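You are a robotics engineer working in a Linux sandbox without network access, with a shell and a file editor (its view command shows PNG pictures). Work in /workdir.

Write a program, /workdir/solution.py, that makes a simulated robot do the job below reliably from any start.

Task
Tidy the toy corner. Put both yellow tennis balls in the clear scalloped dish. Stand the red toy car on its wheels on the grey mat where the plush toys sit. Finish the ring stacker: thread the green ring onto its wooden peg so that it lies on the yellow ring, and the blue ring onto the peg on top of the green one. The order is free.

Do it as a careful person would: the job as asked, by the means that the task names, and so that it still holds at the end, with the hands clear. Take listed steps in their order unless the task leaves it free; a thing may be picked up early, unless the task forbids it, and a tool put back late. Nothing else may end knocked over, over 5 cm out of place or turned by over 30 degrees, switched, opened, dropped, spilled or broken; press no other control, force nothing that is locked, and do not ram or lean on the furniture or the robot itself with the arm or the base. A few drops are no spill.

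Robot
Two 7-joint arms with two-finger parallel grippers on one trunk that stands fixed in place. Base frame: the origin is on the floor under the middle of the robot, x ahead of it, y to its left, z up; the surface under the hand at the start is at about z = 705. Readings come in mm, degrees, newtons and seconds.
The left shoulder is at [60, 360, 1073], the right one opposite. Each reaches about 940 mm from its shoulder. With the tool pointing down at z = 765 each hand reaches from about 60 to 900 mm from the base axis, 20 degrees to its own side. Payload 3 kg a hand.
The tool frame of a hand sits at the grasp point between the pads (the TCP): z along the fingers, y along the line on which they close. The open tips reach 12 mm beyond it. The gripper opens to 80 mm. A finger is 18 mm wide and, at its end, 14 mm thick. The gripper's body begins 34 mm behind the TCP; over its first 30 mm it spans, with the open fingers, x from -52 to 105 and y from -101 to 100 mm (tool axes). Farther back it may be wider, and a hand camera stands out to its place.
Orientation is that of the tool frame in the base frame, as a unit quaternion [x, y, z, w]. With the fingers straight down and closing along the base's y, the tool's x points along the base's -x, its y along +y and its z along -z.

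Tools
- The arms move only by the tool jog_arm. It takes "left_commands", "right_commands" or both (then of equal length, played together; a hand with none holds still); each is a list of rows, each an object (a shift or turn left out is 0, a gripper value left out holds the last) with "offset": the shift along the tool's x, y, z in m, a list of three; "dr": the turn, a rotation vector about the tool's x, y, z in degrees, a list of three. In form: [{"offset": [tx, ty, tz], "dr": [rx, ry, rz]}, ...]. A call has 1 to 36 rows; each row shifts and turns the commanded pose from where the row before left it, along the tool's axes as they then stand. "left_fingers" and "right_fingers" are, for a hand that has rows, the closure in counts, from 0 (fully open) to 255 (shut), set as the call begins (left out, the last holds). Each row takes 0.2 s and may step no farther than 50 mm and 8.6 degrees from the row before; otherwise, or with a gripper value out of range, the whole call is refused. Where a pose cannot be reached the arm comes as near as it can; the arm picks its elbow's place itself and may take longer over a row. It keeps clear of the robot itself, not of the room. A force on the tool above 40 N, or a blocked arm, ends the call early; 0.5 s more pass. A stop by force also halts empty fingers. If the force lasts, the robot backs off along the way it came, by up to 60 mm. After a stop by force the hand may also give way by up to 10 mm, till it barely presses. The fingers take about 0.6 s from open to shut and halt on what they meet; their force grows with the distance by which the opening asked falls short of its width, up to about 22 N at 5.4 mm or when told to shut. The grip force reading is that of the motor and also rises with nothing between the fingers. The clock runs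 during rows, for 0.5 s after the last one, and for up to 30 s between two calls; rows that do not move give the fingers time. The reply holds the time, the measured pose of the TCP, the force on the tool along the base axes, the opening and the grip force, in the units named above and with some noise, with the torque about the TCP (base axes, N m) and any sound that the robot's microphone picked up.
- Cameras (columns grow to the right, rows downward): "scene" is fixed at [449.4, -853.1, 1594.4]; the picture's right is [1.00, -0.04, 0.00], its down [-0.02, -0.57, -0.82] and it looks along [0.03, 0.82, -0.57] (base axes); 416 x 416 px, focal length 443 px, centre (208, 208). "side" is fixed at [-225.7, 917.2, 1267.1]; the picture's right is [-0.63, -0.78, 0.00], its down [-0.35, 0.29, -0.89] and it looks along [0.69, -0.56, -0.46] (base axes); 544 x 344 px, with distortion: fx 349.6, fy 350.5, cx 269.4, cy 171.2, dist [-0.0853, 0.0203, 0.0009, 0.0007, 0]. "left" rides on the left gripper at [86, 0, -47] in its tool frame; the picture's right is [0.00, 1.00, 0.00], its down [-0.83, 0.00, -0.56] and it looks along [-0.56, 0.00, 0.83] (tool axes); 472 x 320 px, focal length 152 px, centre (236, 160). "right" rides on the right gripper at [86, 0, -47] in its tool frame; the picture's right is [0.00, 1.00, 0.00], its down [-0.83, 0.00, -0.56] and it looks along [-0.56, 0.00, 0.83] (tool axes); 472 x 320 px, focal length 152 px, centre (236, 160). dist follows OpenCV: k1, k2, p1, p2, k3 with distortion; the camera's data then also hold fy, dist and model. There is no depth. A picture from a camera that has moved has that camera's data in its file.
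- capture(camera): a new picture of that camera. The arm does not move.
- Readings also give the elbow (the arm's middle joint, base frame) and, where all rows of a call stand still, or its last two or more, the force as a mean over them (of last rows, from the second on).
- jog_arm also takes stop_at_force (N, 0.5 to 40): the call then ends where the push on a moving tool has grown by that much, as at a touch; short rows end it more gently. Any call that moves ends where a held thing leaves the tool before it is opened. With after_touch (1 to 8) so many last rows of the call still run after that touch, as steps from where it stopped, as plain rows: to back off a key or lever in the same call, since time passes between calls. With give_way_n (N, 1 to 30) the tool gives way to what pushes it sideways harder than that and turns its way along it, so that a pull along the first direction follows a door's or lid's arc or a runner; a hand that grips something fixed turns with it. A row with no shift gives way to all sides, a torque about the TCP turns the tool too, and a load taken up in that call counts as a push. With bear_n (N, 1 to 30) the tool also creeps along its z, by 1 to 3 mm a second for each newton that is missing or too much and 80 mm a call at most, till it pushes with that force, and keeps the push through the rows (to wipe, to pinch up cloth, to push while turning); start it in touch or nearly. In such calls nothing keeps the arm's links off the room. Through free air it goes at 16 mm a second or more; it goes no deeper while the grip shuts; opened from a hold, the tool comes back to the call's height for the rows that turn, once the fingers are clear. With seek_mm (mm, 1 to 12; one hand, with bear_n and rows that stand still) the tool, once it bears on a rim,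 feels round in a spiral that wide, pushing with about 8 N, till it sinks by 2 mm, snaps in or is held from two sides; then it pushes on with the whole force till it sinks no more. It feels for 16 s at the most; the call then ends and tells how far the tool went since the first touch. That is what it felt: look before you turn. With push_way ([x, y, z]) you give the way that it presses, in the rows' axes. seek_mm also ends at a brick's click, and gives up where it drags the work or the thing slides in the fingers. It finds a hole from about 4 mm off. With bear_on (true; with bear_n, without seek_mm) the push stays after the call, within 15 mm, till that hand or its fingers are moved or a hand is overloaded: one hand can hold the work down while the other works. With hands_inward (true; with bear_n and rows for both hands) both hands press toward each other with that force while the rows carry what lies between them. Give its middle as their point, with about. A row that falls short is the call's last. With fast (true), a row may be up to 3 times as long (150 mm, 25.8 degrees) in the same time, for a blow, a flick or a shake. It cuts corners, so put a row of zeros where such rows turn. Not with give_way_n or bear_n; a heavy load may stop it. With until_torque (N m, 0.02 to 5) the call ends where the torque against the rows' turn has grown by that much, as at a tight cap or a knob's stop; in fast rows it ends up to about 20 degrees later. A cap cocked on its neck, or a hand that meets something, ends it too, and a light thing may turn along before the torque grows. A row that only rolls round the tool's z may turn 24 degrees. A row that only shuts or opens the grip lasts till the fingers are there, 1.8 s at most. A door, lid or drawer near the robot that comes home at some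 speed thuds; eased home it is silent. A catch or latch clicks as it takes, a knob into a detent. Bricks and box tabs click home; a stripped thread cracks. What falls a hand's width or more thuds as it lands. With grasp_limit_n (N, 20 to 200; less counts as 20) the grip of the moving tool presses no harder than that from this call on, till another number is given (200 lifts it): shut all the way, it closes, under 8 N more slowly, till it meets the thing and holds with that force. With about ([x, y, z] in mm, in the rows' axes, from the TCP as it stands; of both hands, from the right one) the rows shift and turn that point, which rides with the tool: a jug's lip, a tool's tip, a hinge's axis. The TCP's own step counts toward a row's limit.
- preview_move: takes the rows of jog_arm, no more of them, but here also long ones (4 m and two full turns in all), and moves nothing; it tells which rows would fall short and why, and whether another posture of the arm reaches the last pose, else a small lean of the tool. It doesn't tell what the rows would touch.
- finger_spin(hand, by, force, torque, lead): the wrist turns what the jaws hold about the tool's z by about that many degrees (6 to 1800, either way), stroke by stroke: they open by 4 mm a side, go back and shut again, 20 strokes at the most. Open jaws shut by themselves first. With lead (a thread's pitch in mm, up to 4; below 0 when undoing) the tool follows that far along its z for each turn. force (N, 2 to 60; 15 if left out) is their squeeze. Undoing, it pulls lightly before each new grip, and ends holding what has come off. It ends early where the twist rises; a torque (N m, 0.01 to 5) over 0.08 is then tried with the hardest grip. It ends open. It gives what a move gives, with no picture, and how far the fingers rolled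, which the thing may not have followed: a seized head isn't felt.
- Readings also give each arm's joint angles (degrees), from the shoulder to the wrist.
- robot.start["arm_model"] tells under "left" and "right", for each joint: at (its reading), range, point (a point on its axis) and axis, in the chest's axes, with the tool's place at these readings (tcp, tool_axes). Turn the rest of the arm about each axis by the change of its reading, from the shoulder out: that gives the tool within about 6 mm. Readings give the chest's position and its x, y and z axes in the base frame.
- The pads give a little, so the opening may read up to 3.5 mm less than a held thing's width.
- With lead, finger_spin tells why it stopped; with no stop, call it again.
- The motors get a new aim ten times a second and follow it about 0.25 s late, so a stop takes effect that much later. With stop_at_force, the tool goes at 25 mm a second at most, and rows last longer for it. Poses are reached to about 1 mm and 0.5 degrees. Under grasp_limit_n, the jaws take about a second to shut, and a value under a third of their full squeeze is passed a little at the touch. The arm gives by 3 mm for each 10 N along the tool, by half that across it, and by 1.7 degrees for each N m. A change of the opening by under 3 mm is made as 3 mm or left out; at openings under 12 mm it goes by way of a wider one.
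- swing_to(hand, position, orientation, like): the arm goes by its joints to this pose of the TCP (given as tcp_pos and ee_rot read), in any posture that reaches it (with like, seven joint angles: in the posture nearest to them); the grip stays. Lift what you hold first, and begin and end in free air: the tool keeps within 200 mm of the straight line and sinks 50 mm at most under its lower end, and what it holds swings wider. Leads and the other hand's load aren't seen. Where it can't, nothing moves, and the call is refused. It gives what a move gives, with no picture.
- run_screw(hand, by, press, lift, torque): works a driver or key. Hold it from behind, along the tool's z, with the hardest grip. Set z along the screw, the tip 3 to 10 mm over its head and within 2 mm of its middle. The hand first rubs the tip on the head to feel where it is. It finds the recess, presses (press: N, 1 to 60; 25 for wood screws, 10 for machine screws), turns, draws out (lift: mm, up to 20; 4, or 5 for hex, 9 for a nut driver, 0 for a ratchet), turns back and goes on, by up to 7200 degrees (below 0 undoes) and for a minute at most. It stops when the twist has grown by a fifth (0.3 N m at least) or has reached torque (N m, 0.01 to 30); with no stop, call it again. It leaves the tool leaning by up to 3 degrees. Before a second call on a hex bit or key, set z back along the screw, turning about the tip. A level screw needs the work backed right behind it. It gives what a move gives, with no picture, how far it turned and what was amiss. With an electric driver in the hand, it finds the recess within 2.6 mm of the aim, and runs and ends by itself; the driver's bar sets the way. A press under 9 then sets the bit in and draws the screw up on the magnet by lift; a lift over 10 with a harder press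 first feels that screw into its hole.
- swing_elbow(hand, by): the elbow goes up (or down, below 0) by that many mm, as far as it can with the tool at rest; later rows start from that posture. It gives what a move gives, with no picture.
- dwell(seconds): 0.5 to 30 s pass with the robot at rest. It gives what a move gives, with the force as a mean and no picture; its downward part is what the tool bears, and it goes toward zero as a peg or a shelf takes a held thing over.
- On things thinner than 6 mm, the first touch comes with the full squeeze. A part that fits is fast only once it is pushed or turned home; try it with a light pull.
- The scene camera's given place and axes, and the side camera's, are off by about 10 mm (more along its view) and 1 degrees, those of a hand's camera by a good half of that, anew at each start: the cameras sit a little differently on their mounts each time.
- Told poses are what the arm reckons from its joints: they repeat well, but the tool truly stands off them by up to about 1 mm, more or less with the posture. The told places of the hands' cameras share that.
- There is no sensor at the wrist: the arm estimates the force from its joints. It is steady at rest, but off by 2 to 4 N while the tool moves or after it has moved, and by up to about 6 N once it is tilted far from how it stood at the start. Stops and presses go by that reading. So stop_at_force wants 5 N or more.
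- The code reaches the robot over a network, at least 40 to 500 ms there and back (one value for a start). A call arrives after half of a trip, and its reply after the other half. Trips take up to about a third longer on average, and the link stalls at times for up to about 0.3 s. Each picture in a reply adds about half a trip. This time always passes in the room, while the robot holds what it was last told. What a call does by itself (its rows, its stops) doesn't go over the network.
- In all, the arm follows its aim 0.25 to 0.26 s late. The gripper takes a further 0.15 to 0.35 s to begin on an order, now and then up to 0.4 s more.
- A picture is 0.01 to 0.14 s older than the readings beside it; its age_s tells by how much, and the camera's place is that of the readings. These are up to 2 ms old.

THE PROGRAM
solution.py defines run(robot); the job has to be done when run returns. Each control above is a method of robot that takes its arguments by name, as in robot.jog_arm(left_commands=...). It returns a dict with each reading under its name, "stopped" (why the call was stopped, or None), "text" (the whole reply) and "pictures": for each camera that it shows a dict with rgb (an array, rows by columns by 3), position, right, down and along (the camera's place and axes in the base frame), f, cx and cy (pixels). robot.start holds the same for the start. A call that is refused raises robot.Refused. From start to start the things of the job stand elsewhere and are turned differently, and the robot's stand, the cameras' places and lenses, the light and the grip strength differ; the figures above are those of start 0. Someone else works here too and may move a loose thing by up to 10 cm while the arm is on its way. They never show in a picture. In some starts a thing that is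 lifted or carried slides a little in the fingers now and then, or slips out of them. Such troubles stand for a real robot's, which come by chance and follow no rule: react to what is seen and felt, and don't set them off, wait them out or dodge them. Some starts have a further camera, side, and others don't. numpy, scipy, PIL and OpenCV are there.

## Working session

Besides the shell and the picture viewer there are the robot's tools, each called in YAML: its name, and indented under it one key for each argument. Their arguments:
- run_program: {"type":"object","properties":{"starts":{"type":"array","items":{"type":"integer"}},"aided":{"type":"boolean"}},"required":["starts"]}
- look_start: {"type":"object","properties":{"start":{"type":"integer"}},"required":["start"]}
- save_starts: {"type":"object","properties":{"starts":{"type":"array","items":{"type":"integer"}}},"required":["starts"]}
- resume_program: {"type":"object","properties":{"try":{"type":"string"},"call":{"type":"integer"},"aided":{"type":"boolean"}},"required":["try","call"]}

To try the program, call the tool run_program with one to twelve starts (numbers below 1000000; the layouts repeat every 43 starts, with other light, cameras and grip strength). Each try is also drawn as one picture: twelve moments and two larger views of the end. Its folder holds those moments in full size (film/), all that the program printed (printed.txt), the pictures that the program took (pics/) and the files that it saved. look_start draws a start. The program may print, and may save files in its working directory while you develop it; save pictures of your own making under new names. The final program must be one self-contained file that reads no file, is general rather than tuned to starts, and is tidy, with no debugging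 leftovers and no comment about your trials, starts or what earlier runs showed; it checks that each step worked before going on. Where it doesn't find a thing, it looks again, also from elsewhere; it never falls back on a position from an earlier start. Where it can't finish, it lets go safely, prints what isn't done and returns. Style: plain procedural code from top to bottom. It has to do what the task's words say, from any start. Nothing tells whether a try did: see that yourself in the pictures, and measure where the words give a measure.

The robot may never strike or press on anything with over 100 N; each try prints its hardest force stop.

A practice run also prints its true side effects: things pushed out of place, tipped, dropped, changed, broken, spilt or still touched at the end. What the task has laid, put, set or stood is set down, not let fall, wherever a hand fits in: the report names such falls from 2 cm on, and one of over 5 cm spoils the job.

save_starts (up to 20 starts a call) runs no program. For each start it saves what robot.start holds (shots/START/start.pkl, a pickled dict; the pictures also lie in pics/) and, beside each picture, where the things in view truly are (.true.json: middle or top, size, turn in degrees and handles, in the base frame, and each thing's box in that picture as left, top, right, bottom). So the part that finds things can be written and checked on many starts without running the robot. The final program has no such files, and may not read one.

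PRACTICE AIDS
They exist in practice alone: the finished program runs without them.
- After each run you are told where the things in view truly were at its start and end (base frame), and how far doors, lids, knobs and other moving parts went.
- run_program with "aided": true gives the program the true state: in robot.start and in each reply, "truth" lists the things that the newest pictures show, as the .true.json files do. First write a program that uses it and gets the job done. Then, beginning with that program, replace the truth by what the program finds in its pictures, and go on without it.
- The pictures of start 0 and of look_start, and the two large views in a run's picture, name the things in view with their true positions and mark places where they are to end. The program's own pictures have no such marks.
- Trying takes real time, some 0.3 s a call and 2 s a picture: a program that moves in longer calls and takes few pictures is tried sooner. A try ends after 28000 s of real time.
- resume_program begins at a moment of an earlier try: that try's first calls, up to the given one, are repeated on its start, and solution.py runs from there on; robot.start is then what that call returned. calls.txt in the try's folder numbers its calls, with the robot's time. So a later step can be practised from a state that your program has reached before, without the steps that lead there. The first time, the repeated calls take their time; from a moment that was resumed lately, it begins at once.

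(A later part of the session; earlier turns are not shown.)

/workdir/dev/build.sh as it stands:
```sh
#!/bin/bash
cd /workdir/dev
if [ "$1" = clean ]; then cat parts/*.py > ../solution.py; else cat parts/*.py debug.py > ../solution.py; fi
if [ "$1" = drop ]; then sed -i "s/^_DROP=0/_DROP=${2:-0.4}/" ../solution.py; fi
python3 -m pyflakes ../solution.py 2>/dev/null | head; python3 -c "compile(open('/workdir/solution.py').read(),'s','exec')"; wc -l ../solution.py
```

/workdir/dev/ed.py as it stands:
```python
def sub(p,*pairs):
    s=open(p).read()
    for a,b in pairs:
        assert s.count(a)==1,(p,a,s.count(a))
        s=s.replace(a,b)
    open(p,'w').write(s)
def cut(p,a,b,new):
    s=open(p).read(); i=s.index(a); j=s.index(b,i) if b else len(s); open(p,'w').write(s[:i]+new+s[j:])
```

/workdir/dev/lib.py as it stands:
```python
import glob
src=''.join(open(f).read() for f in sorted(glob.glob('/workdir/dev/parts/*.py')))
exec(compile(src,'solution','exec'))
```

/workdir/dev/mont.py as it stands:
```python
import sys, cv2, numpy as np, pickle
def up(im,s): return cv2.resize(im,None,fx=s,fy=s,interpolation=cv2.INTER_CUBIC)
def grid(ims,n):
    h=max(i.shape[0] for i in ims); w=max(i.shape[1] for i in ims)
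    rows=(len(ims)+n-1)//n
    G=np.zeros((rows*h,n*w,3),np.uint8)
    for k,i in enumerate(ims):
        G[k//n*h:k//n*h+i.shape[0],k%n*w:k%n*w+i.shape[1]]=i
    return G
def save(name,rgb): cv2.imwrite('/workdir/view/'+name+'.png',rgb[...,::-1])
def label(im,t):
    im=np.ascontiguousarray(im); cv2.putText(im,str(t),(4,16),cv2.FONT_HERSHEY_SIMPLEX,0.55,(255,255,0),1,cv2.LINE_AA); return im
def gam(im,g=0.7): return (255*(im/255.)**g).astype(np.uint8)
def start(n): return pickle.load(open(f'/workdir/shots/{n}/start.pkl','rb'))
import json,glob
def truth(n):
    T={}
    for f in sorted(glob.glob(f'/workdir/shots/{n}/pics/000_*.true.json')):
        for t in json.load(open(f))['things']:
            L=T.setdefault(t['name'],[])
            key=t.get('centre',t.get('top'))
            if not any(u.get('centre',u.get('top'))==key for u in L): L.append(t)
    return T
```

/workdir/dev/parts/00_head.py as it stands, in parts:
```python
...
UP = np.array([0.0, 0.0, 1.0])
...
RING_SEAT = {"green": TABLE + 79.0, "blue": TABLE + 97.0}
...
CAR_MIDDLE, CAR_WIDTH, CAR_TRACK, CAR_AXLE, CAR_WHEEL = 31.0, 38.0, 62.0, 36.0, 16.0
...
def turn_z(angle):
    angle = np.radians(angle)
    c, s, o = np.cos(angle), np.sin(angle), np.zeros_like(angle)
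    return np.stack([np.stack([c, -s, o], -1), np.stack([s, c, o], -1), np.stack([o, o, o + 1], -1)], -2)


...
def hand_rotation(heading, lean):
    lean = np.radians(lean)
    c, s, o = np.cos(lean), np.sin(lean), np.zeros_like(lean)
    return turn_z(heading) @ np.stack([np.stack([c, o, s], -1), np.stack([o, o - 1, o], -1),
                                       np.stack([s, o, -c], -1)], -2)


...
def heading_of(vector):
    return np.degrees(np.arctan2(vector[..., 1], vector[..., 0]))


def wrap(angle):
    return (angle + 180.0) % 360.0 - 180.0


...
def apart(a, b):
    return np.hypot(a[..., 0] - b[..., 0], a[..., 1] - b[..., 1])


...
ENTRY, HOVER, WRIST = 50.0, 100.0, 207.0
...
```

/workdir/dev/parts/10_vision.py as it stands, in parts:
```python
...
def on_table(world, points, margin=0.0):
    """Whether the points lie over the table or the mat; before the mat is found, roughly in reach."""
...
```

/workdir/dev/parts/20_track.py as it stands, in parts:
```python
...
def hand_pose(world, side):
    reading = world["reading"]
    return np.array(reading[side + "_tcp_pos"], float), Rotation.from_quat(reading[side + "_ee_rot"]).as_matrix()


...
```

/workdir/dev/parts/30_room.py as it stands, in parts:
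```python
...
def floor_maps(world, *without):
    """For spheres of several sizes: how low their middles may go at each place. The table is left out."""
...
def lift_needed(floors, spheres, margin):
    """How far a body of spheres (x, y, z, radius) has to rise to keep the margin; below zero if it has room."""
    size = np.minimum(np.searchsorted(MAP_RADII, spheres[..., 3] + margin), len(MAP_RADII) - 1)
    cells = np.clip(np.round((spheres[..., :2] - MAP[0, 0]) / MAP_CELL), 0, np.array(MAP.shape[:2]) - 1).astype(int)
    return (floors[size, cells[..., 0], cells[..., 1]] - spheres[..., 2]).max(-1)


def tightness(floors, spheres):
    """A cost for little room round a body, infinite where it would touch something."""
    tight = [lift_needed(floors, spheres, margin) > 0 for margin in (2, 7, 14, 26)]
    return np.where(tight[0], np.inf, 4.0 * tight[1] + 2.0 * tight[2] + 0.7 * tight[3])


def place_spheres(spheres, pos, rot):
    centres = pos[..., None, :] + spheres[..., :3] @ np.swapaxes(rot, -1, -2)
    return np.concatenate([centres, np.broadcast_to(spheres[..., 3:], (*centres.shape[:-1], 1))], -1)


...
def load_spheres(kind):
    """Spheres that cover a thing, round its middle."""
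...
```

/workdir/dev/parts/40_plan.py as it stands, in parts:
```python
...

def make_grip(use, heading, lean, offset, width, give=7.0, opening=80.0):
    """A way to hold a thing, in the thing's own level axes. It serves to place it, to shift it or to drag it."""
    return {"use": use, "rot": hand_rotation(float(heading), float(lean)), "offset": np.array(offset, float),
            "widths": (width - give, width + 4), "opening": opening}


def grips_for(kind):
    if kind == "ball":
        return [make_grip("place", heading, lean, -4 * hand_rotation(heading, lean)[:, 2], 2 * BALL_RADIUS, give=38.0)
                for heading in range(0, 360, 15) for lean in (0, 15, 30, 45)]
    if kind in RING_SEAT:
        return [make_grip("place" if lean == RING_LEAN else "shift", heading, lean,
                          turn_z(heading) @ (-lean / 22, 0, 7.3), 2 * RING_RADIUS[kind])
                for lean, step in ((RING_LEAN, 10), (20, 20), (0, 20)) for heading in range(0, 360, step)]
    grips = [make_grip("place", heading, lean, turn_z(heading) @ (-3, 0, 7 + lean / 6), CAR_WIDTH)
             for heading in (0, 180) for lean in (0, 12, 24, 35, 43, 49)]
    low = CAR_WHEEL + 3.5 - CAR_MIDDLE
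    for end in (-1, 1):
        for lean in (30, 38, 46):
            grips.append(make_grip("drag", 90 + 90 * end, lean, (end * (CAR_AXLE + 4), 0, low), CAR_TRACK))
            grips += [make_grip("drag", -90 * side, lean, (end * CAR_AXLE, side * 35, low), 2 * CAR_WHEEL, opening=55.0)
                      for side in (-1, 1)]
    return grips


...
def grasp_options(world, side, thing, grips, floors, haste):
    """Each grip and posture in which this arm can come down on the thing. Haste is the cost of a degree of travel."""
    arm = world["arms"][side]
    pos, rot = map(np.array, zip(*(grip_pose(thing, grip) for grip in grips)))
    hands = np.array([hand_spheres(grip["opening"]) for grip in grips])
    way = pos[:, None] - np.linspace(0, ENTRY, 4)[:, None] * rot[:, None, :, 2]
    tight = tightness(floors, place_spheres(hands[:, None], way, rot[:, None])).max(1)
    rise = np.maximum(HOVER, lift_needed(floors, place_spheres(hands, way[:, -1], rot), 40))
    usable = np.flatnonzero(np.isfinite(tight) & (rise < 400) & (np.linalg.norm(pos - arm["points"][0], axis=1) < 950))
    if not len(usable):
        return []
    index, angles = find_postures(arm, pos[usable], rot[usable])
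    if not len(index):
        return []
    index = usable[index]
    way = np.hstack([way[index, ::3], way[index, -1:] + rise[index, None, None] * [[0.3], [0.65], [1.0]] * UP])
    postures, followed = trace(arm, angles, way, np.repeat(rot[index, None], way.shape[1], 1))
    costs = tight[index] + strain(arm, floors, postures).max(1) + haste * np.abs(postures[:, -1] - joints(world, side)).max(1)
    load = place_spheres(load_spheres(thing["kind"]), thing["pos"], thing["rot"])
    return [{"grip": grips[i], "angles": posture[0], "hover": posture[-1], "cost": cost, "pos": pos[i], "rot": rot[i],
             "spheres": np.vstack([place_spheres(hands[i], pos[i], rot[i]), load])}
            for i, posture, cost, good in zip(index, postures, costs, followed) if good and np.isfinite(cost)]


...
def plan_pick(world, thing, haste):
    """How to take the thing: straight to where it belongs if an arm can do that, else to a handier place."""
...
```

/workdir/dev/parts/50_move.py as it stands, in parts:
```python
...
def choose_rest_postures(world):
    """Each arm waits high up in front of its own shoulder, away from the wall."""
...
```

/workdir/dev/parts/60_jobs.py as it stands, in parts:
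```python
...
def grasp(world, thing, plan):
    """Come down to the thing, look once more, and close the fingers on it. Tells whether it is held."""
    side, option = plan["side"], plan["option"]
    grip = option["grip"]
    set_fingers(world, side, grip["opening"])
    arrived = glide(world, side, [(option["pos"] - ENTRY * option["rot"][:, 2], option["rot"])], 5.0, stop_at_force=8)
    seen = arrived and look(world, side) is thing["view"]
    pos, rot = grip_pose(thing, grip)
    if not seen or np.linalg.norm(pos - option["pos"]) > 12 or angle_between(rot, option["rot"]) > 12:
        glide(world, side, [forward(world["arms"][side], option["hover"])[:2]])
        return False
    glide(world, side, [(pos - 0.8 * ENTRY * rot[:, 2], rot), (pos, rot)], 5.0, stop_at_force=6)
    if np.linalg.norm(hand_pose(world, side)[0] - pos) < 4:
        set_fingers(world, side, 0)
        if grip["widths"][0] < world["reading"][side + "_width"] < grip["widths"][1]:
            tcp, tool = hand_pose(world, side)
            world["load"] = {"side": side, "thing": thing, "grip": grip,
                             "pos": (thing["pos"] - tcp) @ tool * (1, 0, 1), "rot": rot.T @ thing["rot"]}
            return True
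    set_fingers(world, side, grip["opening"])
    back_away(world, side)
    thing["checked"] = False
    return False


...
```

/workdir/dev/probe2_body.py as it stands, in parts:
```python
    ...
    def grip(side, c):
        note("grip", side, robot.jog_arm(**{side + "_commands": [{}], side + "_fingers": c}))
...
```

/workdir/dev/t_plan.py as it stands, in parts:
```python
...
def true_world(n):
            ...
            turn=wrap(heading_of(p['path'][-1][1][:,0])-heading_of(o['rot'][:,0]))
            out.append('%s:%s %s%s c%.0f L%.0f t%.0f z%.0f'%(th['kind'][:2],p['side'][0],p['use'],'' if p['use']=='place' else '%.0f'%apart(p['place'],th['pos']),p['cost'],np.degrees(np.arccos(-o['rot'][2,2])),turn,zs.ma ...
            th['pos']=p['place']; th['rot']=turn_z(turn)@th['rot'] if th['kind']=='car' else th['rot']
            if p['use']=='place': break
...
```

```bash
cd /workdir/dev; python3 - <<'E'
from ed import *
sub('parts/40_plan.py',
 ('''def make_grip(use, heading, lean, offset, width, give=7.0, opening=80.0):
    """A way to hold a thing, in the thing's own level axes. It serves to place it, to shift it or to drag it."""
    return {"use": use, "rot": hand_rotation(float(heading), float(lean)), "offset": np.array(offset, float),
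            "widths": (width - give, width + 4), "opening": opening}
''','''def make_grip(use, heading, lean, offset, width, give=7.0, opening=80.0, skew=0.0):
    """A way to hold a thing, in the thing's own level axes. It serves to place it, to shift it or to drag it.

    With a skew the fingers come at the thing askance, and turn it by that much as they close.
    """
    return {"use": use, "rot": hand_rotation(float(heading + skew), float(lean)), "offset": np.array(offset, float),
            "widths": (width - give, width + 4), "opening": opening, "skew": float(skew)}
'''),
 ('''    low = CAR_WHEEL + 3.5 - CAR_MIDDLE
''','''    grips += [make_grip("shift", heading, lean, turn_z(heading) @ (-3, 0, 10 + lean / 6), CAR_WIDTH, skew=skew)
              for heading in (0, 180) for lean in (24, 35, 43, 49) for skew in (-36, -27, -16, 16, 27, 36)]
    low = CAR_WHEEL + 3.5 - CAR_MIDDLE
'''),
 ('''    rise = np.maximum(HOVER,''','''    skews = np.array([grip["skew"] for grip in grips])
    loads = place_spheres(load_spheres(thing["kind"]), thing["pos"], thing["rot"] @ turn_z(skews))
    tight += np.where(skews == 0, 0, 8 + np.abs(skews) / 6 + tightness(floors, loads))
    rise = np.maximum(HOVER,'''),
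 ('''    load = place_spheres(load_spheres(thing["kind"]), thing["pos"], thing["rot"])
    return [{''','''    return [{'''),
 ('pos[i], rot[i]), load])}','pos[i], rot[i]), loads[i]])}'))
sub('parts/60_jobs.py',
 ('''            tcp, tool = hand_pose(world, side)
            world["load"]''','''            tcp, tool = hand_pose(world, side)
            thing["rot"] = thing["rot"] @ turn_z(grip["skew"])
            world["load"]'''))
sub('t_plan.py',("th['rot']=turn_z(turn)@th['rot'] if","th['rot']=turn_z(turn+o['grip']['skew'])@th['rot'] if"),("'%s:%s %s%s c%.0f L%.0f t%.0f z%.0f'%(th['kind'][:2],p['side'][0],p['use'],","'%s:%s %s%s c%.0f L%.0f t%.0f z%.0f'%(th['kind'][:2],p['side'][0],p['use']+('S%d_'%o['grip']['skew'] if o['grip']['skew'] else ''),"))
E
(python3 t_plan.py 20 21 22 23 24 4 5 6 & python3 t_plan.py 25 26 27 28 29 7 8 9; wait) | sort -n | cut -c1-230
```

```text
4 11s ca:l drag112 c20 L30 t80 z0 | ca:l place c3 L35 t4 z18 | gr:r place c5 L44 t51 z158 | bl:r place c4 L44 t-40 z158 | ba:l place c3 L15 t0 z45 | ba:r place c4 L0 t0 z45
5 11s ca:l drag97 c30 L30 t-31 z0 | ca:l place c3 L35 t3 z18 | gr:r place c5 L44 t-3 z158 | bl:r place c4 L44 t-15 z158 | ba:l place c3 L15 t0 z45 | ba:r place c9 L30 t0 z55
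6 9s ca:l drag101 c21 L38 t77 z0 | ca:l place c3 L35 t0 z18 | gr:r place c5 L44 t29 z158 | bl:r place c4 L44 t-21 z158 | ba:l place c4 L0 t-2 z45 | ba:l place c8 L15 t-6 z45
7 11s ca:r drag82 c21 L30 t-45 z0 | ca:r place c11 L49 t7 z18 | gr:r place c6 L44 t75 z158 | bl:r place c4 L44 t-28 z158 | ba:l place c5 L45 t-27 z45 | ba:r place c7 L0 t-32 z56
8 9s ca:l drag121 c21 L38 t74 z0 | ca:l place c2 L35 t0 z18 | gr:r place c5 L44 t3 z158 | bl:l place c5 L44 t-31 z158 | ba:l place c4 L0 t0 z45 | ba:l place c9 L15 t179 z45
9 11s ca:r drag102 c27 L38 t58 z0 | ca:r shift321 c28 L24 t0 z18 | ca:l place c3 L24 t10 z18 | gr:r place c5 L44 t0 z158 | bl:r place c4 L44 t0 z158 | ba:l place c4 L0 t0 z45 | ba:l place c5 L0 t30 z45
20 10s ca:r shiftS36_536 c44 L49 t1 z70 | ca:l place c11 L35 t-73 z70 | gr:r place c4 L44 t0 z158 | bl:r place c4 L44 t2 z158 | ba:l place c3 L15 t0 z45 | ba:r place c5 L0 t-18 z45
21 7s ca:l drag76 c30 L30 t54 z0 | ca:l place c3 L35 t28 z18 | gr:r place c5 L44 t65 z158 | bl:l place c4 L44 t0 z158 | ba:l place c3 L0 t0 z45 | ba:l place c8 L15 t0 z75
22 7s ca:l place c2 L43 t0 z18 | gr:r place c5 L44 t56 z158 | bl:r place c4 L44 t0 z158 | ba:l place c3 L30 t0 z45 | ba:r place c5 L0 t28 z45
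23 7s ca:l place c2 L35 t27 z18 | gr:r place c4 L44 t0 z158 | bl:r place c3 L44 t0 z158 | ba:l place c3 L30 t0 z45 | ba:r place c5 L0 t0 z50
24 8s ca:r place c8 L49 t-24 z18 | gr:r place c4 L44 t-27 z158 | bl:r place c3 L44 t0 z158 | ba:l place c4 L45 t0 z45 | ba:l place c5 L15 t0 z45
25 9s ca:r drag144 c27 L30 t-65 z0 | ca:l place c3 L24 t-13 z18 | gr:r place c4 L44 t0 z158 | bl:r place c3 L44 t-7 z158 | ba:l place c3 L0 t-11 z45 | ba:r place c5 L15 t0 z45
26 8s ca:l place c7 L49 t21 z18 | gr:r place c6 L44 t-82 z158 | bl:l place c4 L44 t-4 z158 | ba:l place c4 L30 t3 z45 | ba:l place c10 L45 t-56 z47
27 13s ca:r shift404 c24 L49 t42 z50 | ca:l place c8 L35 t-38 z58 | gr:r place c6 L44 t51 z158 | bl:r place c4 L44 t-38 z158 | ba:l place c3 L0 t0 z45 | ba:r place c6 L0 t0 z45
28 6s ca:l place c3 L49 t0 z18 | gr:r place c4 L44 t6 z158 | bl:l place c4 L44 t0 z158 | ba:l place c4 L0 t0 z45 | ba:l place c6 L0 t-1 z45
29 11s ca:r drag98 c19 L38 t-41 z0 | ca:r place c5 L35 t0 z18 | gr:r place c5 L44 t0 z158 | bl:r place c4 L44 t-1 z158 | ba:l place c4 L15 t0 z45 | ba:l place c5 L0 t0 z45
```

```bash
cd /workdir/dev; cat > t_cover.py <<'E'
from t_plan import *
seed,count,kinds=int(sys.argv[1]),int(sys.argv[2]),sys.argv[3].split(',')
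rng=np.random.default_rng(seed); bad=0; hist={}
for k in range(count):
    n=int(rng.integers(30)); w=true_world(n); kind=rng.choice(kinds)
    try: choose_rest_postures(w)
    except Exception as e: print(n,e)
    th=w['balls'][rng.integers(2)] if kind=='ball' else w['things'][kind]
    p0=th['pos'].copy(); fl=floor_maps(w,th)
    for _ in range(200):
        a=rng.uniform(0,2*np.pi); pos=p0+rng.uniform(30,100)*np.array([np.cos(a),np.sin(a),0]); rot=turn_z(rng.uniform(0,360)) if kind=='car' else th['rot']
        far=min(apart(pos,arm['points'][0]) for arm in w['arms'].values())
        if lift_needed(fl,place_spheres(load_spheres(kind),pos,rot),10)<=0 and on_table(w,pos,45) and far<float(sys.argv[4]): break
    else: continue
    th.update(pos=pos,rot=rot); out=''; ok=False
    if kind=='blue': w['things']['green']['pos']=w['things']['stacker']['pos']*(1,1,0)+RING_SEAT['green']*UP
    for tr in range(6):
        p=plan_pick(w,th,0.01)
        if p is None: out+='NONE'; break
        o=p['option']; turn=wrap(heading_of(p['path'][-1][1][:,0])-heading_of(o['rot'][:,0]))
        out+=p['side'][0].upper()+p['use'][0]+('k' if o['grip']['skew'] else '')+'%.0f '%p['cost']
        th['pos']=p['place']; th['rot']=turn_z(turn+o['grip']['skew'])@th['rot'] if kind=='car' else th['rot']
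        if p['use']=='place': ok=True; break
        th['shifts']+=1
    key=(kind,tr+1 if ok else 'fail'); hist[key]=hist.get(key,0)+1
    if not ok or tr>2 or 'k' in out: print(n,kind,'%.0f %.0f %.0f'%(*pos[:2],heading_of(rot[:,0])),'far %.0f'%far,out,flush=True)
print(sorted(hist.items(),key=str))
E
(timeout 560 python3 t_cover.py 1 90 car 905 & timeout 560 python3 t_cover.py 2 90 car 905; wait)
```

```text
25 car 877 -104 101 far 857 NONE
20 car 850 -279 -78 far 794 NONE
20 car 946 -248 21 far 892 NONE
[((np.str_('car'), 1), 55), ((np.str_('car'), 2), 29), ((np.str_('car'), 3), 6)]
[((np.str_('car'), 'fail'), 3), ((np.str_('car'), 1), 47), ((np.str_('car'), 2), 28), ((np.str_('car'), 3), 12)]
```

```bash
cd /workdir/dev; python3 t_none.py 25 877 -104 101 | cut -c1-170; python3 t_none.py 20 850 -279 -78| cut -c1-170; python3 t_none.py 20 946 -248 21 | cut -c1-170
```

```text
car [ 877. -104.  736.] yaw 101.0 corner [712.  85.] others [('stacker', array([-183., -100.]))]
   left dist 998.0 az -30.0
      shift head -52.0 lean 43.0 w 38.0 tcp 991.0 wrist 826.0 tight 0.0 n 0 [] 
      shift head -43.0 lean 43.0 w 38.0 tcp 991.0 wrist 819.0 tight 0.0 n 0 [] 
      shift head -52.0 lean 49.0 w 38.0 tcp 990.0 wrist 816.0 tight 0.0 n 0 [] 
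      shift head -43.0 lean 49.0 w 38.0 tcp 990.0 wrist 808.0 tight 0.0 n 0 [] 
      drag head 11.0 lean 38.0 w 32.0 tcp 955.0 wrist 818.0 tight 0.7 n 0 [] 
      drag head 11.0 lean 46.0 w 32.0 tcp 955.0 wrist 808.0 tight 6.7 n 0 [] 
      options []
   right dist 920.0 az 17.0
      shift head 65.0 lean 24.0 w 38.0 tcp 915.0 wrist 813.0 tight 0.0 n 0 [] 
      shift head 74.0 lean 24.0 w 38.0 tcp 915.0 wrist 824.0 tight 0.0 n 0 [] 
      shift head 65.0 lean 35.0 w 38.0 tcp 914.0 wrist 796.0 tight 0.0 n 1 [[  7.  93.  26.  22.   7.  48. 113.]] inf
      shift head 74.0 lean 35.0 w 38.0 tcp 914.0 wrist 811.0 tight 0.0 n 0 [] 
      shift head 65.0 lean 43.0 w 38.0 tcp 914.0 wrist 787.0 tight 0.0 n 1 [[ 9. 83. 10. 39. 41. 40. 95.]] inf
      shift head 74.0 lean 43.0 w 38.0 tcp 914.0 wrist 805.0 tight 0.0 n 0 [] 
      shift head 65.0 lean 49.0 w 38.0 tcp 913.0 wrist 782.0 tight 0.7 n 3 [[ 8. 82. 12. 42. 49. 38. 86.]] inf
      shift head 74.0 lean 49.0 w 38.0 tcp 913.0 wrist 803.0 tight 0.7 n 0 [] 
      shift head -43.0 lean 24.0 w 38.0 tcp 916.0 wrist 830.0 tight 0.0 n 0 [] 
      shift head -43.0 lean 35.0 w 38.0 tcp 915.0 wrist 819.0 tight 0.0 n 0 [] 
      shift head -43.0 lean 43.0 w 38.0 tcp 914.0 wrist 815.0 tight 0.0 n 0 [] 
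      shift head -43.0 lean 49.0 w 38.0 tcp 914.0 wrist 813.0 tight 0.0 n 0 [] 
      drag head 11.0 lean 30.0 w 32.0 tcp 889.0 wrist 735.0 tight 2.7 n 2 [[  12.   71.    3.   68.  -18.   12. -162.]] inf
      drag head 11.0 lean 38.0 w 32.0 tcp 889.0 wrist 716.0 tight inf n 2 [[  16.   72.   -3.   71.  -16.   -1. -159.]] inf
      drag head 11.0 lean 46.0 w 32.0 tcp 889.0 wrist 700.0 tight inf n 3 [[  20.   76.  -16.   67.  -41.  -11. -125.]] inf
      drag head 11.0 lean 30.0 w 32.0 tcp 897.0 wrist 744.0 tight 0.0 n 3 [[  19.   73.    0.   64.  -18.   14. -155.]] inf
      drag head 11.0 lean 38.0 w 32.0 tcp 897.0 wrist 725.0 tight 0.7 n 3 [[  24.   74.   -8.   67.  -17.    2. -150.]] inf
      drag head 11.0 lean 46.0 w 32.0 tcp 897.0 wrist 710.0 tight 6.7 n 5 [[  25.   77.  -17.   62.  -50.   -6. -111.]] inf
      options []
car [ 850. -279.  736.] yaw -78.0 corner [712.  84.] others [('stacker', array([-127.,  -12.]))]
   right dist 863.0 az 6.0
      place head -78.0 lean 0.0 w 38.0 tcp 860.0 wrist 803.0 tight inf n 1 [[  6.  79.  -1.  37.   1.  63. -96.]] 4.055839496586763
      place head -78.0 lean 12.0 w 38.0 tcp 859.0 wrist 800.0 tight inf n 3 [[  9.  78.  -0.  41. -13.  61. -87.]] 3.618315813074216
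      place head -78.0 lean 24.0 w 38.0 tcp 858.0 wrist 801.0 tight inf n 1 [[ 14.  79.  -8.  40. -19.  63. -81.]] 3.8221236881698655
      place head -78.0 lean 35.0 w 38.0 tcp 857.0 wrist 805.0 tight inf n 1 [[ 17.  84. -10.  32. -27.  68. -76.]] 2.3663833683173467
      place head -78.0 lean 43.0 w 38.0 tcp 857.0 wrist 810.0 tight inf n 0 [] 
      place head -78.0 lean 49.0 w 38.0 tcp 856.0 wrist 814.0 tight inf n 0 [] 
      place head 102.0 lean 0.0 w 38.0 tcp 860.0 wrist 804.0 tight inf n 1 [[ 6. 80. -2. 37.  2. 64. 83.]] 4.198226932333822
      place head 102.0 lean 12.0 w 38.0 tcp 859.0 wrist 810.0 tight inf n 0 [] 
      place head 102.0 lean 24.0 w 38.0 tcp 859.0 wrist 819.0 tight inf n 0 [] 
      shift head -94.0 lean 24.0 w 38.0 tcp 857.0 wrist 824.0 tight inf n 0 [] 
      shift head -62.0 lean 24.0 w 38.0 tcp 857.0 wrist 778.0 tight inf n 2 [[ 12.  70.  -4.  57. -26.  49. -90.]] 3.040807067166259
      shift head -51.0 lean 24.0 w 38.0 tcp 857.0 wrist 763.0 tight inf n 2 [[  12.   67.   -5.   63.  -26.   41. -100.]] 3.0430139094100013
      shift head -42.0 lean 24.0 w 38.0 tcp 857.0 wrist 752.0 tight inf n 3 [[  12.   66.   -6.   68.  -24.   34. -109.]] inf
      shift head -62.0 lean 35.0 w 38.0 tcp 856.0 wrist 772.0 tight inf n 2 [[ 20.  71. -15.  59. -29.  46. -83.]] 3.0891504095070457
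      shift head -51.0 lean 35.0 w 38.0 tcp 856.0 wrist 751.0 tight inf n 4 [[ 21.  67. -18.  68. -29.  35. -90.]] inf
      shift head -42.0 lean 35.0 w 38.0 tcp 856.0 wrist 736.0 tight inf n 2 [[ 23.  66. -20.  73. -27.  26. -98.]] inf
      shift head -62.0 lean 43.0 w 38.0 tcp 856.0 wrist 771.0 tight inf n 3 [[ 21.  71. -14.  59. -40.  49. -74.]] 3.1348556993286367
      shift head -51.0 lean 43.0 w 38.0 tcp 856.0 wrist 746.0 tight inf n 4 [[ 22.  68. -17.  68. -43.  36. -78.]] 3.1838150806030376
      shift head -42.0 lean 43.0 w 38.0 tcp 856.0 wrist 727.0 tight inf n 2 [[ 23.  66. -21.  73. -45.  26. -82.]] inf
      shift head -62.0 lean 49.0 w 38.0 tcp 855.0 wrist 771.0 tight inf n 2 [[ 25.  73. -20.  59. -41.  49. -70.]] 3.173875333580924
      shift head -51.0 lean 49.0 w 38.0 tcp 855.0 wrist 744.0 tight inf n 3 [[ 29.  70. -27.  69. -40.  34. -74.]] 3.2248725380739636
      shift head -42.0 lean 49.0 w 38.0 tcp 855.0 wrist 723.0 tight inf n 4 [[ 37.  73. -39.  76. -27.  19. -84.]] inf
      shift head 66.0 lean 24.0 w 38.0 tcp 857.0 wrist 768.0 tight inf n 1 [[ 1. 68.  3. 61. 28. 43. 96.]] 3.0475447383519443
      shift head 75.0 lean 24.0 w 38.0 tcp 857.0 wrist 780.0 tight inf n 1 [[-1. 71.  5. 56. 25. 50. 90.]] 3.040990099318632
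      shift head 86.0 lean 24.0 w 38.0 tcp 857.0 wrist 796.0 tight inf n 1 [[-1. 76.  5. 45. 23. 59. 82.]] 3.340578869036155
      shift head 66.0 lean 35.0 w 38.0 tcp 857.0 wrist 758.0 tight inf n 3 [[-5. 68. 11. 65. 36. 40. 85.]] 3.1002789678965326
      shift head 75.0 lean 35.0 w 38.0 tcp 857.0 wrist 776.0 tight inf n 1 [[-5. 71.  8. 57. 36. 50. 80.]] 3.0886350397954443
      shift head 86.0 lean 35.0 w 38.0 tcp 857.0 wrist 798.0 tight inf n 2 [[-4. 78.  7. 43. 32. 62. 75.]] 0.5403524962735332
      shift head 66.0 lean 43.0 w 38.0 tcp 856.0 wrist 754.0 tight inf n 2 [[-7. 68. 12. 65. 47. 41. 75.]] 3.159117012009473
      shift head 75.0 lean 43.0 w 38.0 tcp 856.0 wrist 775.0 tight inf n 2 [[-7. 72. 11. 57. 43. 51. 73.]] 3.130489970293334
      shift head 86.0 lean 43.0 w 38.0 tcp 856.0 wrist 801.0 tight inf n 2 [[-7. 81. 10. 39. 37. 66. 72.]] 1.118037888463571
      shift head 66.0 lean 49.0 w 38.0 tcp 856.0 wrist 752.0 tight inf n 2 [[-13.  70.  20.  66.  46.  40.  71.]] 3.208882534948005
      shift head 75.0 lean 49.0 w 38.0 tcp 856.0 wrist 775.0 tight inf n 2 [[-9. 73. 12. 56. 48. 53. 68.]] 3.165831928546883
      shift head 86.0 lean 49.0 w 38.0 tcp 856.0 wrist 804.0 tight inf n 1 [[-8. 85. 11. 33. 41. 70. 70.]] 2.5004827551297835
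      drag head -78.0 lean 30.0 w 62.0 tcp 864.0 wrist 809.0 tight inf n 0 [] 
      drag head 12.0 lean 30.0 w 32.0 tcp 832.0 wrist 674.0 tight inf n 2 [[   3.   61.    5.   89.  -13.   -0. -175.]] inf
      drag head -78.0 lean 38.0 w 62.0 tcp 864.0 wrist 815.0 tight inf n 0 [] 
      drag head 12.0 lean 38.0 w 32.0 tcp 832.0 wrist 656.0 tight inf n 5 [[   5.   64.   -3.   87.  -41.  -12. -145.]] inf
      drag head -78.0 lean 46.0 w 62.0 tcp 864.0 wrist 822.0 tight inf n 0 [] 
      drag head 12.0 lean 46.0 w 32.0 tcp 832.0 wrist 641.0 tight inf n 6 [[ -15.   70.   24.   72. -137.    4.  -72.]] inf
      drag head 12.0 lean 30.0 w 32.0 tcp 840.0 wrist 683.0 tight inf n 2 [[  -9.   63.   11.   86.  -22.    2. -177.]] inf
      drag head 12.0 lean 38.0 w 32.0 tcp 840.0 wrist 665.0 tight inf n 3 [[  -9.   66.    7.   85.  -39.   -9. -159.]] inf
      drag head 12.0 lean 46.0 w 32.0 tcp 840.0 wrist 650.0 tight inf n 5 [[ -23.   74.   26.   68. -129.   -1.  -87.]] 4.122987065825231
      options []
car [ 946. -248.  736.] yaw 21.0 corner [712.  84.] others [('stacker', array([-223.,  -43.]))]
   right dist 954.0 az 7.0
      place head 21.0 lean 24.0 w 38.0 tcp 948.0 wrist 820.0 tight 0.0 n 0 [] 
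      place head 21.0 lean 35.0 w 38.0 tcp 947.0 wrist 790.0 tight 0.0 n 0 [] 
      place head 21.0 lean 43.0 w 38.0 tcp 947.0 wrist 773.0 tight 0.7 n 0 [] 
      place head 21.0 lean 49.0 w 38.0 tcp 946.0 wrist 762.0 tight 2.7 n 0 [] 
      shift head -15.0 lean 24.0 w 38.0 tcp 947.0 wrist 824.0 tight 0.0 n 0 [] 
      shift head -6.0 lean 24.0 w 38.0 tcp 947.0 wrist 819.0 tight 0.0 n 0 [] 
      shift head 5.0 lean 24.0 w 38.0 tcp 947.0 wrist 817.0 tight 0.0 n 0 [] 
      shift head 37.0 lean 24.0 w 38.0 tcp 947.0 wrist 829.0 tight 0.0 n 0 [] 
      shift head -15.0 lean 35.0 w 38.0 tcp 946.0 wrist 796.0 tight 0.0 n 0 [] 
      shift head -6.0 lean 35.0 w 38.0 tcp 946.0 wrist 790.0 tight 0.0 n 0 [] 
      shift head 5.0 lean 35.0 w 38.0 tcp 946.0 wrist 786.0 tight 0.0 n 0 [] 
      shift head 37.0 lean 35.0 w 38.0 tcp 946.0 wrist 804.0 tight 0.0 n 0 [] 
      shift head 48.0 lean 35.0 w 38.0 tcp 946.0 wrist 818.0 tight 0.0 n 0 [] 
      shift head -15.0 lean 43.0 w 38.0 tcp 946.0 wrist 779.0 tight 0.0 n 0 [] 
      shift head -6.0 lean 43.0 w 38.0 tcp 946.0 wrist 772.0 tight 0.0 n 0 [] 
      shift head 5.0 lean 43.0 w 38.0 tcp 946.0 wrist 768.0 tight 0.7 n 0 [] 
      shift head 37.0 lean 43.0 w 38.0 tcp 946.0 wrist 789.0 tight 0.0 n 0 [] 
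      shift head 48.0 lean 43.0 w 38.0 tcp 946.0 wrist 806.0 tight 0.0 n 0 [] 
      shift head 57.0 lean 43.0 w 38.0 tcp 946.0 wrist 824.0 tight 0.0 n 0 [] 
      shift head -15.0 lean 49.0 w 38.0 tcp 945.0 wrist 770.0 tight 0.0 n 0 [] 
      shift head -6.0 lean 49.0 w 38.0 tcp 945.0 wrist 761.0 tight 0.7 n 0 [] 
      shift head 5.0 lean 49.0 w 38.0 tcp 945.0 wrist 756.0 tight 2.7 n 0 [] 
      shift head 37.0 lean 49.0 w 38.0 tcp 945.0 wrist 780.0 tight 0.0 n 0 [] 
      shift head 48.0 lean 49.0 w 38.0 tcp 945.0 wrist 800.0 tight 0.0 n 0 [] 
      shift head 57.0 lean 49.0 w 38.0 tcp 945.0 wrist 819.0 tight 0.0 n 0 [] 
      drag head 21.0 lean 30.0 w 62.0 tcp 922.0 wrist 773.0 tight 0.0 n 2 [[  -3.   83.   18.   46.  -13.   24. -196.]] inf
      drag head 21.0 lean 38.0 w 62.0 tcp 922.0 wrist 754.0 tight 2.7 n 1 [[  -7.   84.   23.   52.  -19.   12. -195.]] inf
      drag head 21.0 lean 46.0 w 62.0 tcp 922.0 wrist 740.0 tight inf n 2 [[  9.  82.   1.  48.  61.   9. 110.]] inf
      options []
```

```bash
cd /workdir/dev; python3 - <<'E'
from ed import *
cut('parts/40_plan.py','    low = CAR_WHEEL + 3.5 - CAR_MIDDLE\n','    return grips\n',
'''    low = CAR_WHEEL + 3.5 - CAR_MIDDLE
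    for end in (-1, 1):
        for lean in (21, 30, 38, 46):
            grips += [make_grip("drag", 90 + 90 * end, lean, (end * (CAR_AXLE + 4), 0, low), CAR_TRACK, skew=skew)
                      for skew in (0, -13, 13)]
            grips += [make_grip("drag", -90 * side, lean, (end * CAR_AXLE, side * 35, low), 2 * CAR_WHEEL, opening=55.0)
                      for side in (-1, 1)]
''')
E
python3 t_none.py 25 877 -104 101 | grep options; python3 t_none.py 20 850 -279 -78| grep options; python3 t_none.py 20 946 -248 21 | grep options
(timeout 540 python3 t_cover.py 3 110 car 905 & timeout 540 python3 t_cover.py 4 200 green,blue,ball 905; wait)
```

```text
      options []
      options [('drag', 5)]
      options []
      options []
20 car 854 -271 -84 far 799 NONE
20 car 870 -197 -84 far 826 Rd27 Rs33 Rs40 Lp11 
13 car 930 -130 -163 far 899 Rdk41 Rs27 Lp9 
20 car 957 -238 -51 far 905 NONE
19 car 955 244 -26 far 902 NONE
[((np.str_('car'), 'fail'), 3), ((np.str_('car'), 1), 61), ((np.str_('car'), 2), 26), ((np.str_('car'), 3), 19), ((np.str_('car'), 4), 1)]
[((np.str_('ball'), 1), 68), ((np.str_('blue'), 1), 56), ((np.str_('green'), 1), 76)]
```

```bash
cd /workdir/dev; ./build.sh; sed -n 28,62p ../runs/011_start29/log.txt | cut -c1-250
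```

```text
1534 ../solution.py
  #26 t54 swing_to r   p [ 827.1 -117.5  863.9] q [28, 52, -12, 81, -40, 25, -103] dq 1 F [0.2, 0.7, -0.3] w 80.0  
 #27 look 7 right st(q0.74 d363)@[ 725. -394.  747.] ca(q0.94 d224)@[ 902. -107.  736.]
t54 plan_pick car@[ 902. -107.  736.] right drag c17.5 head -20 lean 38 -> [ 810. -130.  736.] (0.7s)
  #28 t56 jog_arm r 1  p [ 827.3 -118.6  864.4] q [27, 52, -12, 81, -41, 24, -103]  F [0.5, 1.3, 0.2] w 80.0  
  #29 t57 jog_arm r 1 80 p [ 827.3 -118.7  864.5] q [27, 52, -12, 81, -41, 24, -103]  F [0.6, 1.2, 0.3] w 55.0  
  #30 t62 jog_arm r 21  p [ 828.7 -119.4  763.9] q [28, 64, -14, 73, -42, 20, -98]  F [0.3, 3.5, -0.2] w 55.0  
 #31 look 8 right ca?(q0.60 d118)@[ 881. -161.  736.]
  #32 t65 jog_arm r 7  p [ 827.2 -117.   863.5] q [27, 52, -11, 80, -42, 25, -103]  F [0.1, 1.6, -0.7] w 55.0  
t65 grasp car right drag False (0.3s)
t65 plan_pick car@[ 901. -107.  736.] right drag c16.4 head -20 lean 38 -> [ 810. -130.  736.] (0.8s)
  #33 t67 jog_arm r 1 0 p [ 827.3 -117.   863.9] q [27, 52, -11, 80, -42, 25, -103]  F [-0.1, 1.5, -0.5] w 80.0  
  #34 t68 swing_to r   p [ 827.6 -118.2  863.8] q [27, 52, -11, 81, -42, 25, -103] dq 1 F [-0.6, 1.7, -0.3] w 80.0  
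 #35 look 9 right st(q0.74 d363)@[ 725. -394.  747.] ca?(q0.86 d218)@[ 881. -162.  736.]
t68 approach car FAILED (1.6s)
  #36 t71 swing_to r   p [862.5 -84.9 888. ] q [28, 62, -9, 56, -28, 45, -109] dq 2 F [-1.4, 1.7, -0.4] w 80.0  
 #37 look 10 right st(q0.75 d407)@[ 725. -395.  747.] ca?(q0.92 d252)@[ 882. -158.  736.]
  #38 t74 swing_to r   p [862.6 -85.1 958. ] q [27, 56, -8, 56, -27, 50, -112] dq 1 F [-0.6, 2.6, -0.6] w 80.0  
 #39 look 11 right ma(q0.36 d423)@[662. -14. 705.] st(q0.63 d449)@[ 725. -395.  747.] bl(q0.58 d580)@[ 526. -395.  714.] ca?(q0.82 d313)@[ 881. -161.  736.]
t74 forget car@[ 901. -107.  736.] (0.0s)
t74 check_on car False (3.0s)
t74 plan_pick car@[ 881. -161.  736.] right place c6.3 head 69 lean 49 -> [767. 136. 736.] (1.4s)
  #40 t79 swing_to r   p [ 854.5 -126.6  901. ] q [18, 57, -2, 60, 0, 49, -48] dq 1 F [-1.0, 0.6, 0.8] w 80.0  
  #41 t81 swing_to r   p [ 854.7 -159.2  879. ] q [8, 58, 4, 63, 26, 48, 16] dq 2 F [-0.2, 0.5, 0.8] w 80.0  
  #42 t83 swing_to r   p [ 866.7 -198.5  884.4] q [-2, 58, 12, 66, 50, 46, 80] dq 1 F [0.4, 0.2, 0.5] w 80.0  
 #43 look 12 right ma(q0.83 d379)@[662. -14. 705.] ba(q0.70 d589)@[537. 242. 738.] ca(q0.96 d245)@[ 880. -161.  736.]
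t83 plan_pick car@[ 880. -161.  736.] right place c4.2 head 70 lean 49 -> [767. 136. 736.] (1.2s)
  #44 t86 jog_arm r 1  p [ 865.5 -200.   884. ] q [-3, 58, 12, 67, 50, 47, 80]  F [1.0, 0.8, 0.7] w 80.0  
  #45 t91 jog_arm r 21  p [ 865.8 -200.2  784.2] q [-2, 70, 13, 58, 51, 44, 75]  F [-0.5, -0.8, 2.2] w 80.0  
 #46 look 13 right ma(q0.70 d316)@[662. -15. 705.] ca(q0.92 d145)@[ 880. -162.  736.]
  #47 t94 jog_arm r 11  p [ 878.5 -164.6  750.7] q [2, 82, 12, 42, 48, 46, 82]  F [-0.7, -1.8, 1.3] w 80.0  
  #48 t95 jog_arm r 1 255 p [ 878.5 -164.4  750.7] q [2, 82, 12, 42, 48, 46, 82]  F [-0.8, -1.7, 1.1] w 37.8  
t95 grasp car right place True (0.2s)
  #49 t99 jog_arm r 10  p [830.  -34.1 768.5] q [10, 72, 16, 59, 52, 32, 81]  F [-0.9, -3.0, 0.7] w 37.8  
 #50 look 14 scene di(q0.79 d1400)@[ 487. -155.  734.] st(q0.77 d1225)@[ 725. -394.  747.] gr(q1.00 d1327)@[ 371. -385.  714.] bl(q1.00 d1283)@[ 526. -395.  714.] caH@[831. -32. 754.]
  #51 t104 jog_arm r 12  p [766.3 132.4 768.4] q [27, 76, 15, 53, 52, 18, 94]  F [0.5, -1.9, 0.8] w 37.8  
```

run_program:
  starts: [20,63,106]
  aided: true

```text
start 20: the program ran to its end; ended at 304 s after 133 calls; force stops 0; side effects: none; picture: runs/013_start20/film.png
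truly, at the start (base frame, mm): tennis ball middle [641.0, 257.0, 738.0], turned -173.0 degrees; clear scalloped dish middle [613.0, 21.0, 720.0], turned 16.0 degrees; tennis ball middle [385.0, 255.0, 738.0], turned 35.0 degrees; toy car middle [890.0, -249.0, 736.0], turned -90.0 degrees; grey top top [915.0, 308.0, 705.0], turned -90.0 degrees; green stacking ring middle [424.0, -247.0, 714.0], turned 9.0 degrees; ring stacker middle [723.0, -291.0, 776.0], turned -12.0 degrees; blue stacking ring middle [581.0, -291.0, 714.0], turned -102.0 degrees; yellow stacking ring middle [723.0, -291.0, 766.0], turned -12.0 degrees; orange stacking ring middle [723.0, -291.0, 748.0], turned -12.0 degrees; red stacking ring middle [723.0, -291.0, 730.0], turned -12.0 degrees; red cube block middle [680.0, -490.0, 721.0], turned -90.0 degrees; blue cylinder block middle [658.0, -543.0, 724.0], turned -73.0 degrees; shape sorter lid middle [813.0, -565.0, 794.0], turned to -0.0 degrees (shut 0.0, open 115.0); yellow triangle block middle [685.0, -593.0, 724.0], turned -56.0 degrees; front wheels of the red toy car middle [890.0, -285.0, 721.0], turned to 0.0 degrees (shut 0.0, open 360.0)
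truly, at the end (base frame, mm): tennis ball middle [601.0, 59.0, 742.0], turned -173.0 degrees; clear scalloped dish middle [613.0, 21.0, 720.0], turned 16.0 degrees; tennis ball middle [612.0, -29.0, 742.0], turned 35.0 degrees; toy car middle [858.0, 235.0, 736.0], turned -125.0 degrees; grey top top [915.0, 308.0, 705.0], turned -90.0 degrees; green stacking ring middle [724.0, -292.0, 784.0], turned 18.0 degrees; ring stacker middle [723.0, -291.0, 776.0], turned -12.0 degrees; blue stacking ring middle [722.0, -292.0, 802.0], turned -100.0 degrees
truly, parts that move: shape sorter lid turns from 0 (shut) to 115 (open) degrees: -0 at the start, -0 to -0 on the way, -0 at the end; front wheels of the red toy car turns from 0 (shut) to 360 (open) degrees: 0 at the start, -10.5 to 3.4 on the way, -8 at the end; rear wheels of the red toy car turns from 0 (shut) to 360 (open) degrees: 0 at the start, -24.9 to 3.4 on the way, -24.9 at the end
end t304 pics 37 cpu 68

start 63: the program ran to its end; ended at 302 s after 131 calls; force stops 0; side effects: none; picture: runs/013_start63/film.png
truly, at the start (base frame, mm): tennis ball middle [641.0, 257.0, 738.0], turned -173.0 degrees; clear scalloped dish middle [613.0, 21.0, 720.0], turned 16.0 degrees; tennis ball middle [385.0, 255.0, 738.0], turned 35.0 degrees; toy car middle [890.0, -249.0, 736.0], turned -90.0 degrees; grey top top [915.0, 308.0, 705.0], turned -90.0 degrees; green stacking ring middle [424.0, -247.0, 714.0], turned 9.0 degrees; ring stacker middle [723.0, -291.0, 776.0], turned -12.0 degrees; blue stacking ring middle [581.0, -291.0, 714.0], turned -102.0 degrees; yellow stacking ring middle [723.0, -291.0, 766.0], turned -12.0 degrees; orange stacking ring middle [723.0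, -291.0, 748.0], turned -12.0 degrees; red stacking ring middle [723.0, -291.0, 730.0], turned -12.0 degrees; red cube block middle [680.0, -490.0, 721.0], turned -90.0 degrees; blue cylinder block middle [658.0, -543.0, 724.0], turned -73.0 degrees; shape sorter lid middle [813.0, -565.0, 794.0], turned to -0.0 degrees (shut 0.0, open 115.0); front wheels of the red toy car middle [890.0, -285.0, 721.0], turned to 0.0 degrees (shut 0.0, open 360.0); rear wheels of the red toy car middle [890.0, -213.0, 721.0], turned to 0.0 degrees (shut 0.0, open 360.0)
truly, at the end (base frame, mm): tennis ball middle [600.0, 58.0, 742.0], turned -173.0 degrees; clear scalloped dish middle [613.0, 21.0, 720.0], turned 16.0 degrees; tennis ball middle [612.0, -31.0, 742.0], turned 2.0 degrees; toy car middle [857.0, 249.0, 736.0], turned -119.0 degrees; grey top top [915.0, 308.0, 705.0], turned -90.0 degrees; green stacking ring middle [724.0, -292.0, 784.0], turned 16.0 degrees; ring stacker middle [723.0, -291.0, 776.0], turned -12.0 degrees; blue stacking ring middle [722.0, -291.0, 802.0], turned -100.0 degrees
truly, parts that move: shape sorter lid turns from 0 (shut) to 115 (open) degrees: -0 at the start, -0 to -0 on the way, -0 at the end; front wheels of the red toy car turns from 0 (shut) to 360 (open) degrees: 0 at the start, 0 to 22.1 on the way, 20.7 at the end; rear wheels of the red toy car turns from 0 (shut) to 360 (open) degrees: 0 at the start, 0 to 11.7 on the way, 9.3 at the end; left birch drawer slides from 0 (shut) to 304 (open) mm: 0 at the start, 0 to 0 on the way, 0 at the end; top grey drawer slides from 0 (shut) to 296 (open) mm: 0 at the start, 0 to 0 on the way, 0 at the end; middle grey drawer slides from 0 (shut) to 296 (open) mm: 0 at the start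, 0 to 0 on the way, 0 at the end; middle birch drawer slides from 0 (shut) to 304 (open) mm: 0 at the start, 0 to 0 on the way, 0 at the end
end t302 pics 37 cpu 68

start 106: the program ran to its end; ended at 331 s after 133 calls; force stops 0; side effects: none; picture: runs/013_start106/film.png
truly, at the start (base frame, mm): tennis ball middle [641.0, 257.0, 738.0], turned -173.0 degrees; clear scalloped dish middle [613.0, 21.0, 720.0], turned 16.0 degrees; tennis ball middle [385.0, 255.0, 738.0], turned 35.0 degrees; toy car middle [890.0, -249.0, 736.0], turned -90.0 degrees; grey top top [915.0, 308.0, 705.0], turned -90.0 degrees; green stacking ring middle [424.0, -247.0, 714.0], turned 9.0 degrees; ring stacker middle [723.0, -291.0, 776.0], turned -12.0 degrees; blue stacking ring middle [581.0, -291.0, 714.0], turned -102.0 degrees; yellow stacking ring middle [723.0, -291.0, 766.0], turned -12.0 degrees; orange stacking ring middle [723.0, -291.0, 748.0], turned -12.0 degrees; red stacking ring middle [723.0, -291.0, 730.0], turned -12.0 degrees; red cube block middle [680.0, -490.0, 721.0], turned -90.0 degrees
truly, at the end (base frame, mm): tennis ball middle [601.0, 58.0, 742.0], turned -173.0 degrees; clear scalloped dish middle [613.0, 21.0, 720.0], turned 16.0 degrees; tennis ball middle [634.0, -21.0, 742.0], turned 36.0 degrees; toy car middle [856.0, 235.0, 736.0], turned -122.0 degrees; grey top top [915.0, 308.0, 705.0], turned -90.0 degrees; green stacking ring middle [723.0, -292.0, 784.0], turned 14.0 degrees; ring stacker middle [723.0, -291.0, 776.0], turned -12.0 degrees; blue stacking ring middle [724.0, -291.0, 802.0], turned -98.0 degrees
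truly, parts that move: left birch drawer slides from 0 (shut) to 304 (open) mm: 0 at the start, 0 to 0 on the way, 0 at the end; front wheels of the red toy car turns from 0 (shut) to 360 (open) degrees: 0 at the start, 0 to 22.8 on the way, 19.9 at the end; rear wheels of the red toy car turns from 0 (shut) to 360 (open) degrees: 0 at the start, 0 to 15.9 on the way, 11.8 at the end; shape sorter lid turns from 0 (shut) to 115 (open) degrees: -0 at the start, -0 to -0 on the way, -0 at the end; top grey drawer slides from 0 (shut) to 296 (open) mm: 0 at the start, 0 to 0 on the way, 0 at the end; middle grey drawer slides from 0 (shut) to 296 (open) mm: 0 at the start, 0 to 0 on the way, 0 at the end
end t331 pics 37 cpu 66
```

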